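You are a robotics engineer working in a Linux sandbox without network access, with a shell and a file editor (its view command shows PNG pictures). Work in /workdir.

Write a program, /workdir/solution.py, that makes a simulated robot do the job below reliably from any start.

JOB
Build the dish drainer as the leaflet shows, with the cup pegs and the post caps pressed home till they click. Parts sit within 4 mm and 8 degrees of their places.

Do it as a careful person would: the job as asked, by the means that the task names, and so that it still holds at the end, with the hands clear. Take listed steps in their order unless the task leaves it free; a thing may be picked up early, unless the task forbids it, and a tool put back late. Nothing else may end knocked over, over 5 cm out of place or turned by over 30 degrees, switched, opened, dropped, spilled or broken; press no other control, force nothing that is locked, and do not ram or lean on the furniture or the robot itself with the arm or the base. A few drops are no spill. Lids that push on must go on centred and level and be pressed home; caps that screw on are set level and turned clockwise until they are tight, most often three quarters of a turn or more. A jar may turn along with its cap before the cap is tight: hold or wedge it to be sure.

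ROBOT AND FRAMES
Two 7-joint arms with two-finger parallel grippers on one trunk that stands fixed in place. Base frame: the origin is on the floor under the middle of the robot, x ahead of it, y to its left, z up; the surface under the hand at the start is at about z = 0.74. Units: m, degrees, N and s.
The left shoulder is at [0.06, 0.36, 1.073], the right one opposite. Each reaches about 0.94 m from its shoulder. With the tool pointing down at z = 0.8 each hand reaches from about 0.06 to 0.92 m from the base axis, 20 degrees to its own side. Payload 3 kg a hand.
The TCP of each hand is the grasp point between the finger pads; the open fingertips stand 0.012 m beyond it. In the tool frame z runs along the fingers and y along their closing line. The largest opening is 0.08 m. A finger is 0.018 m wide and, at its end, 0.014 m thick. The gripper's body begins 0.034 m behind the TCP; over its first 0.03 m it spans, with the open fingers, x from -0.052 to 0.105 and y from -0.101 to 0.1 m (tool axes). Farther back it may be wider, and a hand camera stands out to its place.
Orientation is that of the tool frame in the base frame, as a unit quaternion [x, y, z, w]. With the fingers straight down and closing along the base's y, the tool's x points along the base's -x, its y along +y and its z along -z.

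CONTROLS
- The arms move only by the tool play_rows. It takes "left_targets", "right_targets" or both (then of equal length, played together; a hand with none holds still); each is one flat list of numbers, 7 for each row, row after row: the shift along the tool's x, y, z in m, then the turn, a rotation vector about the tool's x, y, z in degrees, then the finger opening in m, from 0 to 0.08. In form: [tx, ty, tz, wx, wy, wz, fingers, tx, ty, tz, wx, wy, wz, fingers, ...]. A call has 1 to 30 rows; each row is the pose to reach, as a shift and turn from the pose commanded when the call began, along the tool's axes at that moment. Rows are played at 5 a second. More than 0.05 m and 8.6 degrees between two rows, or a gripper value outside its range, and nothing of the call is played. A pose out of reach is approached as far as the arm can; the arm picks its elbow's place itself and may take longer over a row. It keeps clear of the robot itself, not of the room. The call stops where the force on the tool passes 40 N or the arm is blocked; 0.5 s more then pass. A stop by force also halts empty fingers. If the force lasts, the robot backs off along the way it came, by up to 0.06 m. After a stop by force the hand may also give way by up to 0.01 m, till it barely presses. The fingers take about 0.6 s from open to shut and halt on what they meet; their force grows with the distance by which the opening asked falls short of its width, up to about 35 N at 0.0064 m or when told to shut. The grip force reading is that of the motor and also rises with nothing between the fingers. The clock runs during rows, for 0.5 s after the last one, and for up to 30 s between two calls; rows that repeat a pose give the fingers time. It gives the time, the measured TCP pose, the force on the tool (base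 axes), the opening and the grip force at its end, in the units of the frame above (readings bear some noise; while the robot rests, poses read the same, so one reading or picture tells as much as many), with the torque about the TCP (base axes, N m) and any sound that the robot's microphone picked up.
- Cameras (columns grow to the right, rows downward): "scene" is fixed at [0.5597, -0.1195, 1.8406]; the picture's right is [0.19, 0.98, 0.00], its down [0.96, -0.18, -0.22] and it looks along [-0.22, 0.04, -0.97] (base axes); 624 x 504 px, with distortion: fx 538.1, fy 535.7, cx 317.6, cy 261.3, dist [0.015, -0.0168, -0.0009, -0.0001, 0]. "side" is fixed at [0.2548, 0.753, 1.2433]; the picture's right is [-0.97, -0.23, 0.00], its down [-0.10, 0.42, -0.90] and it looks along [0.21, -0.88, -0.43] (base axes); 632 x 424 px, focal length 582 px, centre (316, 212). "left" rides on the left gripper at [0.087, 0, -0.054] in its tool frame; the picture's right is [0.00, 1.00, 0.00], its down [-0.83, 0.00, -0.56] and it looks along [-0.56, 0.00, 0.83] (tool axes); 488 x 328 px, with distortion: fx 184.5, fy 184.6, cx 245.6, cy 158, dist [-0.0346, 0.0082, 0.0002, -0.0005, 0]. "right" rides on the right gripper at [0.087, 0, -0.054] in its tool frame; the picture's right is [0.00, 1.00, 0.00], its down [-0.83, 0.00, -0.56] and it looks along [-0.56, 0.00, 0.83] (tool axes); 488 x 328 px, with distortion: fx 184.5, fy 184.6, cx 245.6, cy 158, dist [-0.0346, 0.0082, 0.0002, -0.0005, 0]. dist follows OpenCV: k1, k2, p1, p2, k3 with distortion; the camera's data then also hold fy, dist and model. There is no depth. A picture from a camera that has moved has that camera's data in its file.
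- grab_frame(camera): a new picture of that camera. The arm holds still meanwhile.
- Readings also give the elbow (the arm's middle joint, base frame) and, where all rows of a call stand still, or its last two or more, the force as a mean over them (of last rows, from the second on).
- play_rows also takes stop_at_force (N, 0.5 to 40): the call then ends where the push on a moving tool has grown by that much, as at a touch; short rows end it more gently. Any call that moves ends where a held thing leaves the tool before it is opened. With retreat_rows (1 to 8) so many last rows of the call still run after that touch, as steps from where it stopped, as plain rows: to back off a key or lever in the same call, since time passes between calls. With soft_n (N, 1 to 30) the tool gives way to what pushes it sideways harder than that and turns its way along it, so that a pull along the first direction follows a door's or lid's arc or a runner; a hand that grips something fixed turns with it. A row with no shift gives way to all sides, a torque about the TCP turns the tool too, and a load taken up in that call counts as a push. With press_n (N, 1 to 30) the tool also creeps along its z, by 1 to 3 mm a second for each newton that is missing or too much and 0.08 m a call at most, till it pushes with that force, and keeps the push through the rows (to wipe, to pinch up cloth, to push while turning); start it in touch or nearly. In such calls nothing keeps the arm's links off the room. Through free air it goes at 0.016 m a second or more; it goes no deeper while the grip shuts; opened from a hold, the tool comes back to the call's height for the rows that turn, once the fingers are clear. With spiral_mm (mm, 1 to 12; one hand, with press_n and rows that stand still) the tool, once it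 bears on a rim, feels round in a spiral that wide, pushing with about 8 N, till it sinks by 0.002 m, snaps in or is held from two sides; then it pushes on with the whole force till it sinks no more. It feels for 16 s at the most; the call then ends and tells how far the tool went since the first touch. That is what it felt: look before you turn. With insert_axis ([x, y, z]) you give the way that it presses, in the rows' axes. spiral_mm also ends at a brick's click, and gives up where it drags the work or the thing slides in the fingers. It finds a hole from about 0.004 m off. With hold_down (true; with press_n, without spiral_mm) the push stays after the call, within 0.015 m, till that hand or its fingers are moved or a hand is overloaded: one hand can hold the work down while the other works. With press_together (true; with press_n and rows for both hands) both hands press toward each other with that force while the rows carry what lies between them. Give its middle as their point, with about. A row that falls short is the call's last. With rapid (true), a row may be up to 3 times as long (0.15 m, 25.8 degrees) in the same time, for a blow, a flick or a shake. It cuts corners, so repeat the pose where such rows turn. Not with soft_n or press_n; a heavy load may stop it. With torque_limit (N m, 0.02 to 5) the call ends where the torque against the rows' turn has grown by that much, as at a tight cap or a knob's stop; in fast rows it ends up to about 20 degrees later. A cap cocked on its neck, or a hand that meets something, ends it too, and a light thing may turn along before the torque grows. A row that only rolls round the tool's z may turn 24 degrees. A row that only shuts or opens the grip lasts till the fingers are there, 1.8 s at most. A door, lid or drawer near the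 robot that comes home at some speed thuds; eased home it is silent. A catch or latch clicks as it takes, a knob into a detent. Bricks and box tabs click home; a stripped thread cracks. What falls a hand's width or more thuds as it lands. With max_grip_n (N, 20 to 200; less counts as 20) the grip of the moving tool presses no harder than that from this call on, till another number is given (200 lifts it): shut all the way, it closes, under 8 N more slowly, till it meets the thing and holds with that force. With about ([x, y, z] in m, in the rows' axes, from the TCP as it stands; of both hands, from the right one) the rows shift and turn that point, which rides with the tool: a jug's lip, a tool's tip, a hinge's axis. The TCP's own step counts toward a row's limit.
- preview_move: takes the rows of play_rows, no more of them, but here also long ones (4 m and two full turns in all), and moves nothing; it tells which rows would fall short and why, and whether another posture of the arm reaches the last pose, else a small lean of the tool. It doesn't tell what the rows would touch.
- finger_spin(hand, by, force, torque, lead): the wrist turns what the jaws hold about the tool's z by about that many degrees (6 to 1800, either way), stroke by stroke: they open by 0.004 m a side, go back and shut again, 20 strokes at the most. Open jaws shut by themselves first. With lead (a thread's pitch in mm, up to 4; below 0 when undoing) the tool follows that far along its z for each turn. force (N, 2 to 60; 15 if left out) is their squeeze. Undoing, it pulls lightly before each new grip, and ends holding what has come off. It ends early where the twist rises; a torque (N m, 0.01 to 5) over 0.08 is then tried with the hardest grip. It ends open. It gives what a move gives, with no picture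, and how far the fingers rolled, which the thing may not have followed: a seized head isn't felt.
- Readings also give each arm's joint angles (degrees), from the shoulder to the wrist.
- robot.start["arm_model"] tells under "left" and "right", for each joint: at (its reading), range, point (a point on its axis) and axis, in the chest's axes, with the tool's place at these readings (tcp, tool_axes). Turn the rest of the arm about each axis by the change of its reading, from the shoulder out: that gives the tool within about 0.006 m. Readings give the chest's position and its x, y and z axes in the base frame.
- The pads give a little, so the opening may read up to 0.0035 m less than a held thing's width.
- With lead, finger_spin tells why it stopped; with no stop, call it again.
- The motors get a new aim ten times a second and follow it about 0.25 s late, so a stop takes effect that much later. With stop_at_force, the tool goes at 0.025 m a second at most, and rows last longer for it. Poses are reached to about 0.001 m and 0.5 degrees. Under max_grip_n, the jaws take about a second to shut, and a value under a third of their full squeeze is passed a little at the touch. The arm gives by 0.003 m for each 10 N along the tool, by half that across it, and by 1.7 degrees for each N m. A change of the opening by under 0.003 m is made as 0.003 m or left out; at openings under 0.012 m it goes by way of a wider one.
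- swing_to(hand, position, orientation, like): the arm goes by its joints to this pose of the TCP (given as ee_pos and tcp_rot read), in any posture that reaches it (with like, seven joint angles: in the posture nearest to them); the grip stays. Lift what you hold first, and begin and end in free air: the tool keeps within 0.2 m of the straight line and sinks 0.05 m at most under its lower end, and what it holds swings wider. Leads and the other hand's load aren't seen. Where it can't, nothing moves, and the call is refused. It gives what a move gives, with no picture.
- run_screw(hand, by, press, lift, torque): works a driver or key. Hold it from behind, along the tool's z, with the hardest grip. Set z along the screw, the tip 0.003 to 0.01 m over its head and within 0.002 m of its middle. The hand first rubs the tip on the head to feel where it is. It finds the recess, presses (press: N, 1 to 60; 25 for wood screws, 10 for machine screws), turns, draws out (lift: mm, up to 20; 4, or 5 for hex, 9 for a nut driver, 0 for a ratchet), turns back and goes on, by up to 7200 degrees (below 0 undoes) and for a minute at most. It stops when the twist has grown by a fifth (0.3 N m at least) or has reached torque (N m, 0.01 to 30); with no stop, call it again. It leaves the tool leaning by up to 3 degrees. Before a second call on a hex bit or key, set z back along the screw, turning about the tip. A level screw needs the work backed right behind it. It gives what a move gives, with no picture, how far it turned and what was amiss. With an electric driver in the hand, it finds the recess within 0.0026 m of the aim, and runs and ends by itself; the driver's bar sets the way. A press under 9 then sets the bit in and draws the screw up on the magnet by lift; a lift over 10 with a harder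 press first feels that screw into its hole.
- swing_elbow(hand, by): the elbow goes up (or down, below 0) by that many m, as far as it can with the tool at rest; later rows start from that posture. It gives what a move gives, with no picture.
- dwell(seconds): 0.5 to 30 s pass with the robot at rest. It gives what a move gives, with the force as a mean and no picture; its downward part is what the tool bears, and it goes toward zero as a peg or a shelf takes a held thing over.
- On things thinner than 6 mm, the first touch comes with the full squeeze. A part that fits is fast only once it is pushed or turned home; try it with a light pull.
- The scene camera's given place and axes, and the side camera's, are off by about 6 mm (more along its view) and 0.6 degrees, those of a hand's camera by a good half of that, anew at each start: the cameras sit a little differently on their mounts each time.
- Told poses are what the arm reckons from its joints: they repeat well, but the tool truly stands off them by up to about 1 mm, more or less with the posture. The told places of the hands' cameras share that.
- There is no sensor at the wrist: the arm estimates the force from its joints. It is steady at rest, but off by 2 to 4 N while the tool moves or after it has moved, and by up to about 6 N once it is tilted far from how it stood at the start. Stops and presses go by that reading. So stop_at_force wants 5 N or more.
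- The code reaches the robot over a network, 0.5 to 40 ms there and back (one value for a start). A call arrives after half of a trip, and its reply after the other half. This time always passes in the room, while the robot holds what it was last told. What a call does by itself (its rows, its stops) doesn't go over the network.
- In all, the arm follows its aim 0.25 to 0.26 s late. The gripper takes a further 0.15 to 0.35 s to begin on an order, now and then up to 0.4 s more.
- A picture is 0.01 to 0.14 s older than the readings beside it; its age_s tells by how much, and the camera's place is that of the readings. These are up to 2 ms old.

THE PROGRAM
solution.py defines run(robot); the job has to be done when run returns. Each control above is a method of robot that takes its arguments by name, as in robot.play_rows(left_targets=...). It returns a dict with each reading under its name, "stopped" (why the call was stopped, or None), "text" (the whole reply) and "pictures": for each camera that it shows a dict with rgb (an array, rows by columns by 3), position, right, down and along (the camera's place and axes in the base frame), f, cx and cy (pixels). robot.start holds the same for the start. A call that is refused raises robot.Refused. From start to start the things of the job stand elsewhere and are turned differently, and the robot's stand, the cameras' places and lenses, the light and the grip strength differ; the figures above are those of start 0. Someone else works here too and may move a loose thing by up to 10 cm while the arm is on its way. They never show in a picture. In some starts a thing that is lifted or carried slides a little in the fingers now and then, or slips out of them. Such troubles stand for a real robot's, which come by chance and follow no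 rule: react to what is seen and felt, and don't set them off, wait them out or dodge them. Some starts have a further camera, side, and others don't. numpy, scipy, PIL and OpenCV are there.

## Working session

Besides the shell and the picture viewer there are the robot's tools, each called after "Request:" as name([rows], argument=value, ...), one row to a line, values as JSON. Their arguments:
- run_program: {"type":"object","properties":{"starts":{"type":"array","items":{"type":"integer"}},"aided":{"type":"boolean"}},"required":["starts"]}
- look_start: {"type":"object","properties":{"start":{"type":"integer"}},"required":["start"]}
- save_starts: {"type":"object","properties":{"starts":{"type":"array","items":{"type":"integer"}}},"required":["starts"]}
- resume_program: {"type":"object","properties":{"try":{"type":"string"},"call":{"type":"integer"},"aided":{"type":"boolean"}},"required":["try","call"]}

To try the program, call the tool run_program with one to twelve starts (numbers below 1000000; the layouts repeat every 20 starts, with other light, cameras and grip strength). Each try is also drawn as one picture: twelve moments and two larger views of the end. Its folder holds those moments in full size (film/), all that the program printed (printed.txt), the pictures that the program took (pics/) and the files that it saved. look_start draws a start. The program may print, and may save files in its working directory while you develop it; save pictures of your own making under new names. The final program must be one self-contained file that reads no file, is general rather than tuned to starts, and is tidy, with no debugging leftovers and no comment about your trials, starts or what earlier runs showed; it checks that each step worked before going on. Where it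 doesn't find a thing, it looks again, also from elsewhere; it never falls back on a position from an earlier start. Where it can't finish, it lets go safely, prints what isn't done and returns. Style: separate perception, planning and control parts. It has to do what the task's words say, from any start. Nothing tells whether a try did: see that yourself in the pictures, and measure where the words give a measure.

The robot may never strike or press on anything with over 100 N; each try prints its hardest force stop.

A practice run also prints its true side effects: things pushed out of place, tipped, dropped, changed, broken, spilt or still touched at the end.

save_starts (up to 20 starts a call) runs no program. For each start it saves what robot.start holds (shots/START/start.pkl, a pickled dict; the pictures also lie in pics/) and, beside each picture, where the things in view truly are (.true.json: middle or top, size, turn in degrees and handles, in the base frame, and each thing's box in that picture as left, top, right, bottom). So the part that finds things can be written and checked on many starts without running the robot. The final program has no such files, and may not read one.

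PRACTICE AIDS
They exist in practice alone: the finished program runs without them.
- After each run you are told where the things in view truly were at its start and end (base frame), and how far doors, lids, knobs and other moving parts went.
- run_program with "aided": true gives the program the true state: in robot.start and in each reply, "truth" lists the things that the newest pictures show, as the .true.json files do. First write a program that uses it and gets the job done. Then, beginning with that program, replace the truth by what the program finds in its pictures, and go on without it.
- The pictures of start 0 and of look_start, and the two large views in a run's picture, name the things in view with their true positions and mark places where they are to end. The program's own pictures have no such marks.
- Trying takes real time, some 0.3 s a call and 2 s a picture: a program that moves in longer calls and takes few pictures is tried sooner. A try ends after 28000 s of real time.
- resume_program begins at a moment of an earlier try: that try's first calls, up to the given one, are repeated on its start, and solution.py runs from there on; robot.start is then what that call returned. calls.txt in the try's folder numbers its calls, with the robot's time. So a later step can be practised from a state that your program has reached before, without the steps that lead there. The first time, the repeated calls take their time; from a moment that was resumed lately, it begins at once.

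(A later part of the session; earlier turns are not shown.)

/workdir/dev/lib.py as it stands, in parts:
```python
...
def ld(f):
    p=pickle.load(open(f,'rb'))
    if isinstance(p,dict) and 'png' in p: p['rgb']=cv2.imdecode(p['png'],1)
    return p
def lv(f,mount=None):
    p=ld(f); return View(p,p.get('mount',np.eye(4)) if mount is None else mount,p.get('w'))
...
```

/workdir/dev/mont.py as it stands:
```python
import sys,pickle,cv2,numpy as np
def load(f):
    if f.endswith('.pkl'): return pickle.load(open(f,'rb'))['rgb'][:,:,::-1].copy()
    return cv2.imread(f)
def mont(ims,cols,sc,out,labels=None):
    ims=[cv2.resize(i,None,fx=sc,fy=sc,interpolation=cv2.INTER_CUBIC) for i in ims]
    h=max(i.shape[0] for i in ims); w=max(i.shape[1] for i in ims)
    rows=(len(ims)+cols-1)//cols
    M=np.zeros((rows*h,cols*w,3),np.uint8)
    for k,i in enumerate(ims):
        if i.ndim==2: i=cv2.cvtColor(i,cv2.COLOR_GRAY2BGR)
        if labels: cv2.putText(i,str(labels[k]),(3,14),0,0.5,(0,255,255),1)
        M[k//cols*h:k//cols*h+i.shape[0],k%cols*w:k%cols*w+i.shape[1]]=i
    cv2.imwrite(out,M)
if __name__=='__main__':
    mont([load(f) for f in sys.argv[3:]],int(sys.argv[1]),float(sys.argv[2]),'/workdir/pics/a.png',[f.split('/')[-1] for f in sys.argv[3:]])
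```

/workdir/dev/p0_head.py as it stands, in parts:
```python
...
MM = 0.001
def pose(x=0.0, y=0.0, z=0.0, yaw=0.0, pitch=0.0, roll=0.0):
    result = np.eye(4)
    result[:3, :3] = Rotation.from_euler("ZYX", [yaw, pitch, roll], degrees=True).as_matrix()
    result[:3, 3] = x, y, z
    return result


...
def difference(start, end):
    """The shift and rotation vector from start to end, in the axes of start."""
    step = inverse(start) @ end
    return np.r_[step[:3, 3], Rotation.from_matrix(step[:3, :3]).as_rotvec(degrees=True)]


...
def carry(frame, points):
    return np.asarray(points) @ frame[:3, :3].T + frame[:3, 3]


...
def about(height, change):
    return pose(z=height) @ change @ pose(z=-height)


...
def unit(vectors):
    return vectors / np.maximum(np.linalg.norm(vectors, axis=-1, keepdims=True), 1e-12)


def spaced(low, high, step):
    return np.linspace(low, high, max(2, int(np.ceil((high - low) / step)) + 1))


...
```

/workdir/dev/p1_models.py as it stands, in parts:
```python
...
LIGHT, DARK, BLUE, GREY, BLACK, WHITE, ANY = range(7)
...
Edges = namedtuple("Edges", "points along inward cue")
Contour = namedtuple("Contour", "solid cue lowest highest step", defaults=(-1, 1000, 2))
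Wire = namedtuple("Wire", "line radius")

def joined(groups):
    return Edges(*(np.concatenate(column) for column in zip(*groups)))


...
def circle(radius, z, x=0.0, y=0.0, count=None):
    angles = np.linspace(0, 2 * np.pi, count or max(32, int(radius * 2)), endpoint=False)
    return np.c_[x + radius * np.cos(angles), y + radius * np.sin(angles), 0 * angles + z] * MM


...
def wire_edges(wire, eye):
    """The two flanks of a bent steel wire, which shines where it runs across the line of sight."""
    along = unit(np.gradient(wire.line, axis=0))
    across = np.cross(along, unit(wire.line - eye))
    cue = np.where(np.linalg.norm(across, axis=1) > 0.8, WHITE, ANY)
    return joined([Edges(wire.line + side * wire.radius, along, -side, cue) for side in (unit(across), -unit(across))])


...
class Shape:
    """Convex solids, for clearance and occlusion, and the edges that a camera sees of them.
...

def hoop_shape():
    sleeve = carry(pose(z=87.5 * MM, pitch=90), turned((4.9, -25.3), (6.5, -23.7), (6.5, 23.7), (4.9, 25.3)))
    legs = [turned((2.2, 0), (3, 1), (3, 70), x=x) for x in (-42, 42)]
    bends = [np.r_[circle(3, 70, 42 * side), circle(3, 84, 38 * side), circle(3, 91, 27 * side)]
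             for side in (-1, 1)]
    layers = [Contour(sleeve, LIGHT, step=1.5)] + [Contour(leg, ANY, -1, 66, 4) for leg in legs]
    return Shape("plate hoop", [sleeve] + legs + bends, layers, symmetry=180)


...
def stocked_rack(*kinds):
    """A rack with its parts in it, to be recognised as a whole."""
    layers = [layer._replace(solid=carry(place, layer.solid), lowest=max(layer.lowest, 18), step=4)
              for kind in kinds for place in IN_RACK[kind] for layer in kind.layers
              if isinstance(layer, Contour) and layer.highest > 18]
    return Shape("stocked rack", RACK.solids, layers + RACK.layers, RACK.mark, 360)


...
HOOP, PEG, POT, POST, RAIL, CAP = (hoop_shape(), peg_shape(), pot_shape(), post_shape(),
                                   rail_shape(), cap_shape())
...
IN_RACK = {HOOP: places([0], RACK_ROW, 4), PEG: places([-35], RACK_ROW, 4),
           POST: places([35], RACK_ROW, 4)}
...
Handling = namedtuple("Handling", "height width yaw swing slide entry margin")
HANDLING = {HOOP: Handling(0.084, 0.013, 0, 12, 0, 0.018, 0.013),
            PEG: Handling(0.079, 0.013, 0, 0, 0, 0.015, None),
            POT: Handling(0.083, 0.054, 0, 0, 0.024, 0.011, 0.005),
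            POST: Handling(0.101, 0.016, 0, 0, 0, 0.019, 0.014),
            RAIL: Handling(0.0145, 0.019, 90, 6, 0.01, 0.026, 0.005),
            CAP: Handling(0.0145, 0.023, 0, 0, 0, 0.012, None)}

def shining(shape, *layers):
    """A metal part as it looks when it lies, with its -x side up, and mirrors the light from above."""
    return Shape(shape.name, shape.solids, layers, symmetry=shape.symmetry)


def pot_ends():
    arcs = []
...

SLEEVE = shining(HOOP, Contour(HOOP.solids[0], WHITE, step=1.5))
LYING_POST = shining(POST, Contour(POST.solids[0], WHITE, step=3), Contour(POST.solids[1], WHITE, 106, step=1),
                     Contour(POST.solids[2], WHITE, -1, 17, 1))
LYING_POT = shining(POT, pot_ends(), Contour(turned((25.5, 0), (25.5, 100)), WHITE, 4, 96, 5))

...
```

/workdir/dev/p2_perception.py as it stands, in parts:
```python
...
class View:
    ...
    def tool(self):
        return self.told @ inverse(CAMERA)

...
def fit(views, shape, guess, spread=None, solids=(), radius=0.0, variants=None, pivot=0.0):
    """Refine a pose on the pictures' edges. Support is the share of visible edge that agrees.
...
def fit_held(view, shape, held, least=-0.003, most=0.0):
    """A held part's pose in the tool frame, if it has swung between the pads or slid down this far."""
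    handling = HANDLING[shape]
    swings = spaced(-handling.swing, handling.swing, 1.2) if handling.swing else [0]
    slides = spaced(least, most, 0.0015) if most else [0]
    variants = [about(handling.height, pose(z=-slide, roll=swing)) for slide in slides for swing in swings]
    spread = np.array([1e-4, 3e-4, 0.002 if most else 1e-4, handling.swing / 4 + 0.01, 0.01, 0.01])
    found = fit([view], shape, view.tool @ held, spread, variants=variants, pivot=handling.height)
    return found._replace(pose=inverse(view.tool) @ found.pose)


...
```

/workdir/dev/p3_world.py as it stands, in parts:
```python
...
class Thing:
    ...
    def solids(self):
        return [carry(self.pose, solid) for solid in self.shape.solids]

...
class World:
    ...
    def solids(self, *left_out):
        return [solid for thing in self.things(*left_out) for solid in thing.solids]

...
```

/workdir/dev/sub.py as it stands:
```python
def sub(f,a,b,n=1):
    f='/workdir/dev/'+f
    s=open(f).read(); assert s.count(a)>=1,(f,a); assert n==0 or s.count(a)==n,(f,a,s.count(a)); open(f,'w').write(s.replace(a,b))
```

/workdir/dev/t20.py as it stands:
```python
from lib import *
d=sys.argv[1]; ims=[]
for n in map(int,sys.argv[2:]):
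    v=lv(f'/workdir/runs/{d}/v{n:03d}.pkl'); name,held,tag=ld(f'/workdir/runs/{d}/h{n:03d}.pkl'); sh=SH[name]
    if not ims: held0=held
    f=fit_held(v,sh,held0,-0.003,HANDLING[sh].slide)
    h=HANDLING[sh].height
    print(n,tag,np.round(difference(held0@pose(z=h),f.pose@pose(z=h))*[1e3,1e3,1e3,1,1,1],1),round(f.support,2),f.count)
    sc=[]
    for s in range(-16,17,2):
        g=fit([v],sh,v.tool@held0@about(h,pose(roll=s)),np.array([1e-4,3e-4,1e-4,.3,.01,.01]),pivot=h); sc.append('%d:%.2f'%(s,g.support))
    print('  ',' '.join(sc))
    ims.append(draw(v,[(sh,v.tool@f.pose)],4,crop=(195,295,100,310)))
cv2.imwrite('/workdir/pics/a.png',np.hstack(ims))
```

View /workdir/pics/a.png

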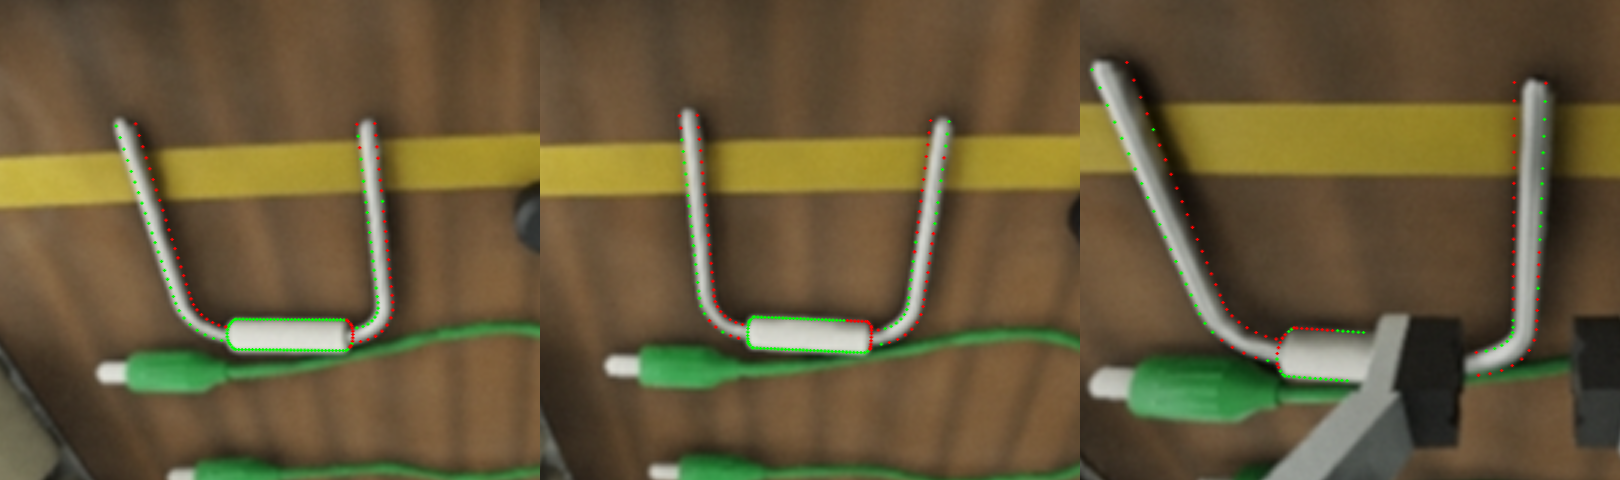

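```bash
cd /workdir/dev; python3 - <<'E'
from sub import sub
sub('p1_models.py','''    """The two flanks of a bent steel wire, which shines where it runs across the line of sight."""
    along = unit(np.gradient(wire.line, axis=0))
    across = np.cross(along, unit(wire.line - eye))
    cue = np.where(np.linalg.norm(across, axis=1) > 0.8, WHITE, ANY)
    return joined([Edges(wire.line + side * wire.radius, along, -side, cue) for side in (unit(across), -unit(across))])
''','''    """The two flanks of a bent steel wire; its middle shines where it runs across the line of sight."""
    along = unit(np.gradient(wire.line, axis=0))
    across = np.cross(along, unit(wire.line - eye))
    shines = np.linalg.norm(across, axis=1) > 0.8
    radius = wire.radius * np.where(shines, 0.75, 1)[:, None]
    return joined([Edges(wire.line + side * radius, along, -side, np.where(shines, WHITE, ANY))
                   for side in (unit(across), -unit(across))])
''')
sub('p1_models.py','''    bends = [np.r_[circle(3, 70, 42 * side), circle(3, 84, 38 * side), circle(3, 91, 27 * side)]
             for side in (-1, 1)]
    layers = [Contour(sleeve, LIGHT, step=1.5)] + [Contour(leg, ANY, -1, 66, 4) for leg in legs]
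''','''    bends = [np.r_[circle(3, 70, 42 * side), circle(3, 84, 36 * side), circle(3, 90, 27 * side)]
             for side in (-1, 1)]
    line = [(42, 0, z) for z in spaced(2, 66, 4)]
    line += [(24 + 18 * np.cos(angle), 0, 69.5 + 18 * np.sin(angle)) for angle in np.radians(spaced(0, 75, 7.5))]
    layers = [Contour(sleeve, LIGHT, step=1.5)] + [Wire(np.array(line) * (side, MM, MM), 3 * MM) for side in (-MM, MM)]
''')
sub('p1_models.py','''    layers = [layer._replace(solid=carry(place, layer.solid), lowest=max(layer.lowest, 18), step=4)
              for kind in kinds for place in IN_RACK[kind] for layer in kind.layers
              if isinstance(layer, Contour) and layer.highest > 18]
''','''    layers = []
    for kind in kinds:
        for place, layer in itertools.product(IN_RACK[kind], kind.layers):
            if isinstance(layer, Wire):
                layers.append(layer._replace(line=carry(place, layer.line[4::2])))
            elif isinstance(layer, Contour) and layer.highest > 18:
                layers.append(layer._replace(solid=carry(place, layer.solid), lowest=max(layer.lowest, 18), step=4))
''')
E
python3 t20.py 022_start8 42 43 44 45
```

```text
42 grip [ 0.1  0.1  0.1  0.2  0.  -0. ] 0.75 99
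   -16:0.44 -14:0.47 -12:0.43 -10:0.43 -8:0.42 -6:0.50 -4:0.51 -2:0.63 0:0.75 2:0.79 4:0.51 6:0.47 8:0.43 10:0.40 12:0.40 14:0.40 16:0.42
43 hold [ 0.1  0.1  0.   3.4 -0.   0. ] 0.63 99
   -16:0.34 -14:0.34 -12:0.27 -10:0.29 -8:0.33 -6:0.29 -4:0.33 -2:0.44 0:0.42 2:0.61 4:0.61 6:0.36 8:0.31 10:0.28 12:0.31 14:0.34 16:0.34
44 hold [ 0.1  0.1  0.1  0.4  0.  -0. ] 0.48 98
   -16:0.36 -14:0.37 -12:0.35 -10:0.36 -8:0.37 -6:0.47 -4:0.47 -2:0.38 0:0.49 2:0.49 4:0.48 6:0.40 8:0.73 10:0.60 12:0.42 14:0.34 16:0.34
45 hold [0.  0.1 0.  0.7 0.  0. ] 0.58 98
   -16:0.42 -14:0.42 -12:0.40 -10:0.47 -8:0.54 -6:0.52 -4:0.52 -2:0.60 0:0.63 2:0.60 4:0.61 6:0.47 8:0.71 10:0.69 12:0.43 14:0.37 16:0.43
```

View /workdir/pics/a.png

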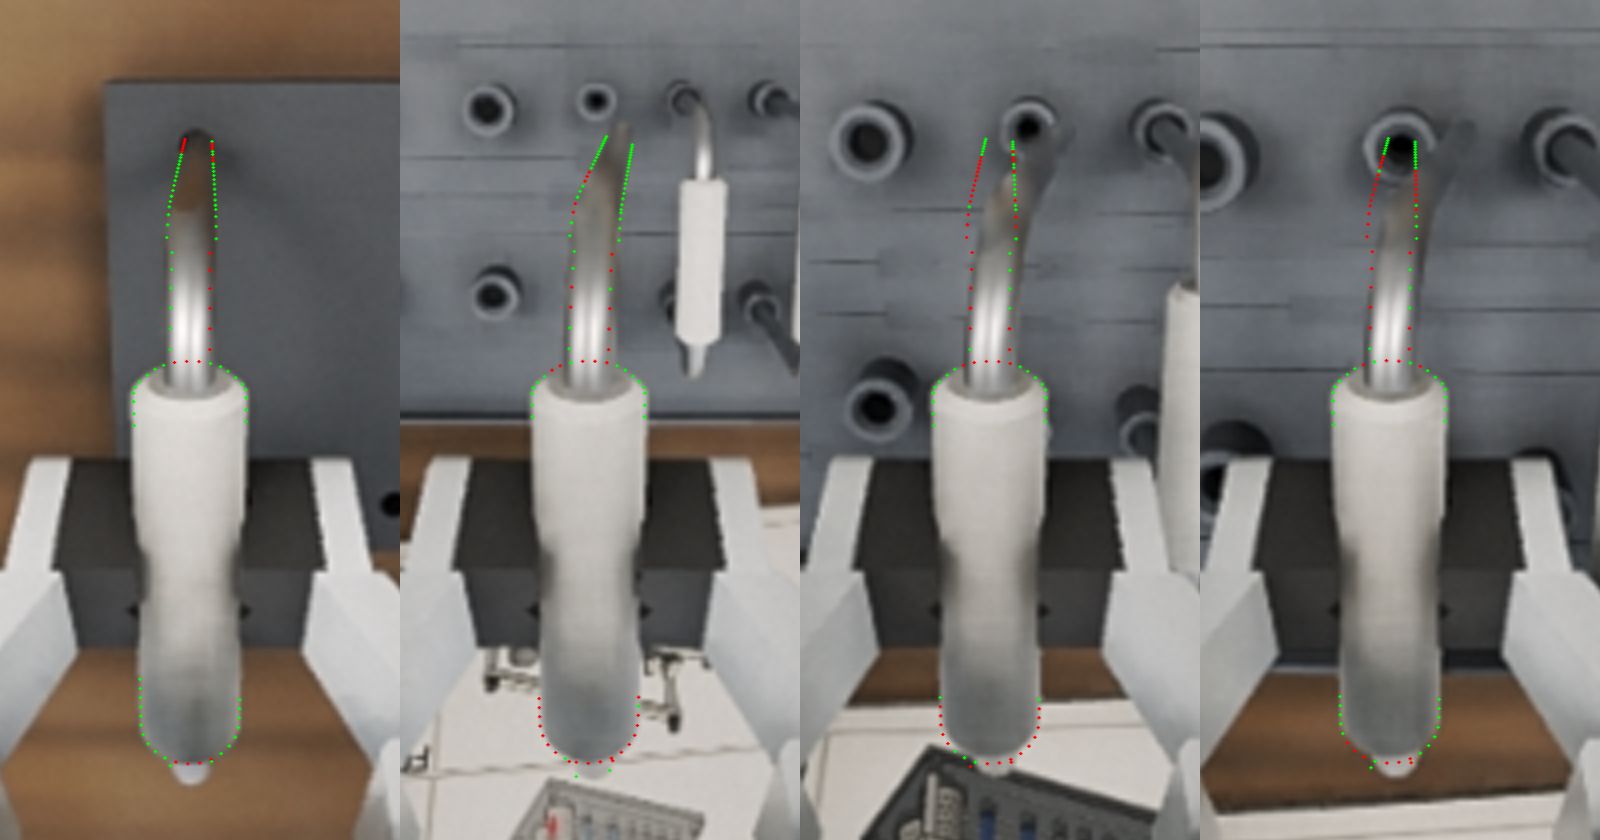

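```bash
cd /workdir/dev; cat > t23.py <<'E'
from lib import *
import lib
def model(kind):
    line=[(42,0,z) for z in ((2,14,26,36,45,53,60,65))]+[(24+18*np.cos(a),0,69.5+18*np.sin(a)) for a in np.radians(spaced(0,60,4))]
    m=Shape(HOOP.name,HOOP.solids,[Wire(np.array(line)*(s,MM,MM),3*MM) for s in (-MM,MM)],symmetry=180)
    def edges(eye):
        l=m.layers[int(eye[0]>0)].line; along=unit(np.gradient(l,axis=0)); ac=unit(np.cross(along,l-eye))
        return joined([Edges(l+s*3*MM,along,-s,np.full(len(l),ANY)) for s in (ac,-ac)])
    m.edges=edges; return m
M=model(0); h=HANDLING[HOOP].height; R=[]
for d in sorted(glob.glob('/workdir/runs/012*')+glob.glob('/workdir/runs/022*')):
    out=[]
    for f in sorted(glob.glob(d+'/h*.pkl')):
        name,held,tag=ld(f)
        if name!=HOOP.name: continue
        v=lv(f.replace('/h','/v'))
        if tag=='grip': held0=held; out.append('|')
        fs=[fit([v],M,v.tool@held0@about(h,pose(roll=s)),np.array([1e-4,2e-4,1e-4,1,.01,.01]),pivot=h) for s in spaced(-14,14,1.5)]
        sw=np.array([difference(v.tool@held0,g.pose)[3] for g in fs]); su=np.array([g.support for g in fs]); b=su.argmax()
        m=su[b]-su[np.abs(sw-sw[b])>2].max(); R.append((su[b],m))
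        out.append('%.0f'%sw[b]+('(%.2f,%.2f)'%(su[b],m) if m<.12 else ''))
    print(d[-11:],' '.join(out))
print(np.percentile(R,[0,2,10,50],axis=0))
E
time python3 t23.py
```

```text
012_start10 | 1 0 0 0 | -0 -1 -1 -1 | 0 -0 -0 -0 | 0
012_start11 | -0 -0 -1 -1 | 0 -0 -0 -0 | -0 -0 -0 -0 | -0 0 -0 -0
012_start12 | -0 2 2 2 | 1 -0 0 0 | 0 -0 -0 -1 | 1 0 1 0
/012_start3 | 1 0 0 -0 | 0 0 0 -0 | -0 -1 -1 -2 | -1 -5 -5 -6
/012_start4 | -0 -0 -0 -2 | 0 -0 -0 -1 | -0 -1 -1 -1 | -1 -1 -1 -2
/012_start5 | 0 1 1 1 | -0(0.73,0.10) -1 -0 -1 | 1(0.69,0.10) 3 3 2 | -0 -0 -0 -1
/012_start6 | 1(0.75,0.08) | 1 0 4 4 | 1 0 0 -1 | 1(0.75,0.08) -0 0 -1 | -0 -0 0 -0
/012_start7 | 0 -0 0 -0 | 0 -0 -0 -1 | 1 0 0 -0 | 0 -1 -0 -1
/012_start8 | -1 -2 -2 -3 | 1 -0 0 -1 | -0 0 0 -0 | 0 0 0 0
/012_start9 | -1 -0 -1 -1 | -0 -1 -1 -1 | 0 0 0 0 | 0 -0 -0 0
022_start10 | 1 1 0 0 | -0 -0 -0 -1 | -0 -0 0 -0 | 1 0 4 4
022_start13 
022_start15 | -1
/022_start3 | 0 0 0 -1 | 0 1 1 1(0.62,0.10) 1 1(0.67,0.10) -3 | 0 0 4 4 | 0 0 1 0
/022_start6 | 1 0 0 -1 | 1 0 1 0 | 1 0 0 -0 | 1 -0 -0 -1
/022_start8 | -0 2 2 2 | 0 -0 -0 -1 | -0 0 0 -1 | -0 4 9 9
[[0.5208 0.0833]
 [0.6354 0.1042]
 [0.75   0.1667]
 [0.875  0.2917]]
real	0m35.830s
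user	0m35.541s
sys	0m0.216s
```

```bash
cd /workdir/dev; python3 - <<'E'
from sub import sub
sub('p1_models.py','Wire = namedtuple("Wire", "line radius")','Wire = namedtuple("Wire", "line radius glossy")')
sub('p1_models.py','''    """The two flanks of a bent steel wire; its middle shines where it runs across the line of sight."""''','''    """The two flanks of a bent wire; of a glossy one, only the middle shows where it lies across the view."""''')
sub('p1_models.py','shines = np.linalg.norm(across, axis=1) > 0.8','shines = (np.linalg.norm(across, axis=1) > 0.8) & wire.glossy')
sub('p1_models.py','''def hoop_shape():
''','''def hoop_wires(heights, angles, glossy):
    """A hoop's two legs, with points at these heights and at these angles along their bends."""
    line = [(42, 0, z) for z in heights] + [(24 + 18 * np.cos(a), 0, 69.5 + 18 * np.sin(a)) for a in np.radians(angles)]
    return [Wire(np.array(line) * (side, MM, MM), 3 * MM, glossy) for side in (-MM, MM)]


def hoop_shape():
''')
sub('p1_models.py','''    line = [(42, 0, z) for z in spaced(2, 66, 4)]
    line += [(24 + 18 * np.cos(angle), 0, 69.5 + 18 * np.sin(angle)) for angle in np.radians(spaced(0, 75, 7.5))]
    layers = [Contour(sleeve, LIGHT, step=1.5)] + [Wire(np.array(line) * (side, MM, MM), 3 * MM) for side in (-MM, MM)]
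''','''    layers = [Contour(sleeve, LIGHT, step=1.5)] + hoop_wires(spaced(2, 66, 4), spaced(0, 75, 15), True)
''')
sub('p1_models.py','''


def shining(shape, *layers):
    """A metal part as it looks when it lies, with its -x side up, and mirrors the light from above."""
''','''

def restyled(shape, *layers):
    """The same part with other edges."""
''')
sub('p1_models.py','''SLEEVE = shining(HOOP, Contour(HOOP.solids[0], WHITE, step=1.5))
LYING_POST = shining(POST, Contour(POST.solids[0], WHITE, step=3), Contour(POST.solids[1], WHITE, 106, step=1),
                     Contour(POST.solids[2], WHITE, -1, 17, 1))
LYING_POT = shining(POT,''','''# A hoop from close by, and metal parts as they mirror the light when they lie with their -x side up.
HELD_HOOP = restyled(HOOP, Contour(HOOP.solids[0], LIGHT, step=30),
                     *hoop_wires((2, 14, 26, 36, 45, 53, 60, 65), spaced(0, 60, 4), False))
SLEEVE = restyled(HOOP, Contour(HOOP.solids[0], WHITE, step=1.5))
LYING_POST = restyled(POST, Contour(POST.solids[0], WHITE, step=3), Contour(POST.solids[1], WHITE, 106, step=1),
                      Contour(POST.solids[2], WHITE, -1, 17, 1))
LYING_POT = restyled(POT,''')
sub('p1_models.py','HOOP: Handling(0.084, 0.013, 0, 12,','HOOP: Handling(0.084, 0.013, 0, 15,')
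sub('p2_perception.py','''    swings = spaced(-handling.swing, handling.swing, 1.2) if handling.swing else [0]
    slides = spaced(least, most, 0.0015) if most else [0]
    variants = [about(handling.height, pose(z=-slide, roll=swing)) for slide in slides for swing in swings]
    spread = np.array([1e-4, 3e-4, 0.002 if most else 1e-4, handling.swing / 4 + 0.01, 0.01, 0.01])
    found = fit([view], shape, view.tool @ held, spread, variants=variants, pivot=handling.height)
    return''','''    swings = sorted(np.unique(spaced(-handling.swing, handling.swing, 1.5)), key=abs)
    slides = spaced(least, most, 0.0015) if most else [0]
    spread = np.array([1e-4, 2e-4, 0.002 if most else 1e-4, 1 if handling.swing else 0.01, 0.01, 0.01])
    fits = [fit([view], HELD_HOOP if shape is HOOP else shape, view.tool @ held, spread, pivot=handling.height,
                variants=[about(handling.height, pose(z=-slide, roll=swing)) for slide in slides])
            for swing in swings]
    found = max(fits, key=lambda found: found.support)
    return''')
E
cat > t23.py <<'E'
from lib import *
for kind in (HOOP,RAIL):
  R=[]; h=HANDLING[kind].height
  for d in sorted(glob.glob('/workdir/runs/012*')+glob.glob('/workdir/runs/022*')):
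    out=[]
    for f in sorted(glob.glob(d+'/h*.pkl')):
        name,held,tag=ld(f)
        if name!=kind.name: continue
        v=lv(f.replace('/h','/v'))
        if tag=='grip': held0=held; out.append('|')
        g=fit_held(v,kind,held0,-0.003,HANDLING[kind].slide); e=difference(held0@pose(z=h),g.pose@pose(z=h)); R.append(g.support)
        out.append('%.0f'%e[3] if kind is HOOP else '%.1f/%.0f'%(e[3],e[2]*1e3))
    print(d[-7:],' '.join(out)[:150].replace('-0 ','0 '))
  print(np.percentile(R,[0,2,10,50]))
E
time python3 t23.py
```

```text
start10 | 1 0 0 0 | 0 -1 -1 -1 | 0 0 0 0 | -0
start11 | 0 0 0 -1 | 0 0 0 0 | 0 0 0 0 | 0 0 0 -0
start12 | 0 2 2 2 | 0 0 0 0 | 0 0 0 -1 | 1 0 1 0
_start3 | 0 0 0 0 | 0 0 0 0 | 0 -1 -1 -2 | 0 -5 -5 -6
_start4 | 0 0 -1 -2 | 0 0 0 -1 | 0 -1 -1 -1 | -1 -1 -1 -1
_start5 | 0 1 1 1 | 0 -1 0 -1 | 0 3 3 2 | 0 0 0 -1
_start6 | 1 | 0 0 4 4 | 1 0 0 0 | 0 0 0 -1 | 0 0 0 -0
_start7 | 0 0 0 0 | 0 0 0 -1 | 0 0 0 0 | 0 -1 0 -1
_start8 | -1 -2 -2 -3 | 0 0 0 -1 | 0 0 1 0 | 0 0 0 0
_start9 | -1 0 -1 -1 | 0 -1 -1 -1 | 1 0 0 0 | 1 0 0 0
start10 | 1 1 0 0 | 0 -1 0 -1 | 0 0 0 0 | 0 0 4 4
start13 
start15 | -1
_start3 | 0 0 0 -1 | 0 1 1 3 1 1 -3 | 0 0 4 4 | 0 0 1 0
_start6 | 1 0 0 0 | 1 0 1 0 | 1 0 0 0 | 1 0 0 -1
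_start8 | 0 2 2 2 | 0 0 0 -1 | 0 0 0 -1 | 1 4 9 9
[0.5    0.6379 0.75   0.8462]
start10 | 0.1/0
start11 | -0.6/-1 | 0.2/0 -0.1/0 0.2/0 0.3/0 | -0.6/0 -0.8/-1 -0.6/0 -0.3/-0
start12 | -0.1/0 | -0.3/0 -0.3/0 -0.4/0 -0.5/0 | 0.1/0 -0.3/0 -0.4/0 -0.0/0
_start3 | -0.0/0 | 0.3/0
_start4 | -0.2/0 -0.2/0 -0.2/0 -0.3/0 | 0.2/0 0.6/1 -0.5/-1 0.2/0
_start5 | -0.4/0 | -0.2/-1 -0.2/0 -0.1/0 -0.4/0 | -0.2/0 0.2/0 0.3/0 -0.1/-0
_start6 | 0.2/0
_start7 | -0.6/-1 | -0.6/-1 -0.5/-1 -0.4/-1 -0.5/0 | -0.1/-1 -0.2/0 -0.2/0 -0.2/-1
_start8 | -1.5/0 -1.7/-2 -0.8/0 -0.3/0 | 0.1/0 | -0.1/0 -0.0/0 -0.1/0 -0.1/-0
_start9 | -0.4/-1 | -2.4/2 -2.2/2 -2.3/2 -3.4/1 | -0.1/-1 1.0/1 0.1/0 0.2/-0
start10 | 0.0/-1 | 0.2/0 0.2/0 0.1/0 0.1/0 | 0.1/0 0.1/0 0.1/0 0.1/0
start13 | -0.2/-1 | -0.1/-1 | -1.9/1 | -1.8/1 | 0.0/0 | 0.0/0 | -0.1/0 | 0.0/-1 | -1.4/1 | 0.1/-1 | -1.9/1 | -0.1/-1 | 0.0/-1 | 0.0/0 | 0.1/0 | 0.0/-1 | 
start15 
_start3 | 0.0/0 | 0.1/0 -0.2/0 0.1/0 0.1/0 | 0.0/0 0.0/0 -0.0/0 -0.1/-0
_start6 | -1.7/1
_start8 
[0.6721 0.7215 0.7661 1.    ]
real	1m22.881s
user	1m22.797s
sys	0m0.136s
```

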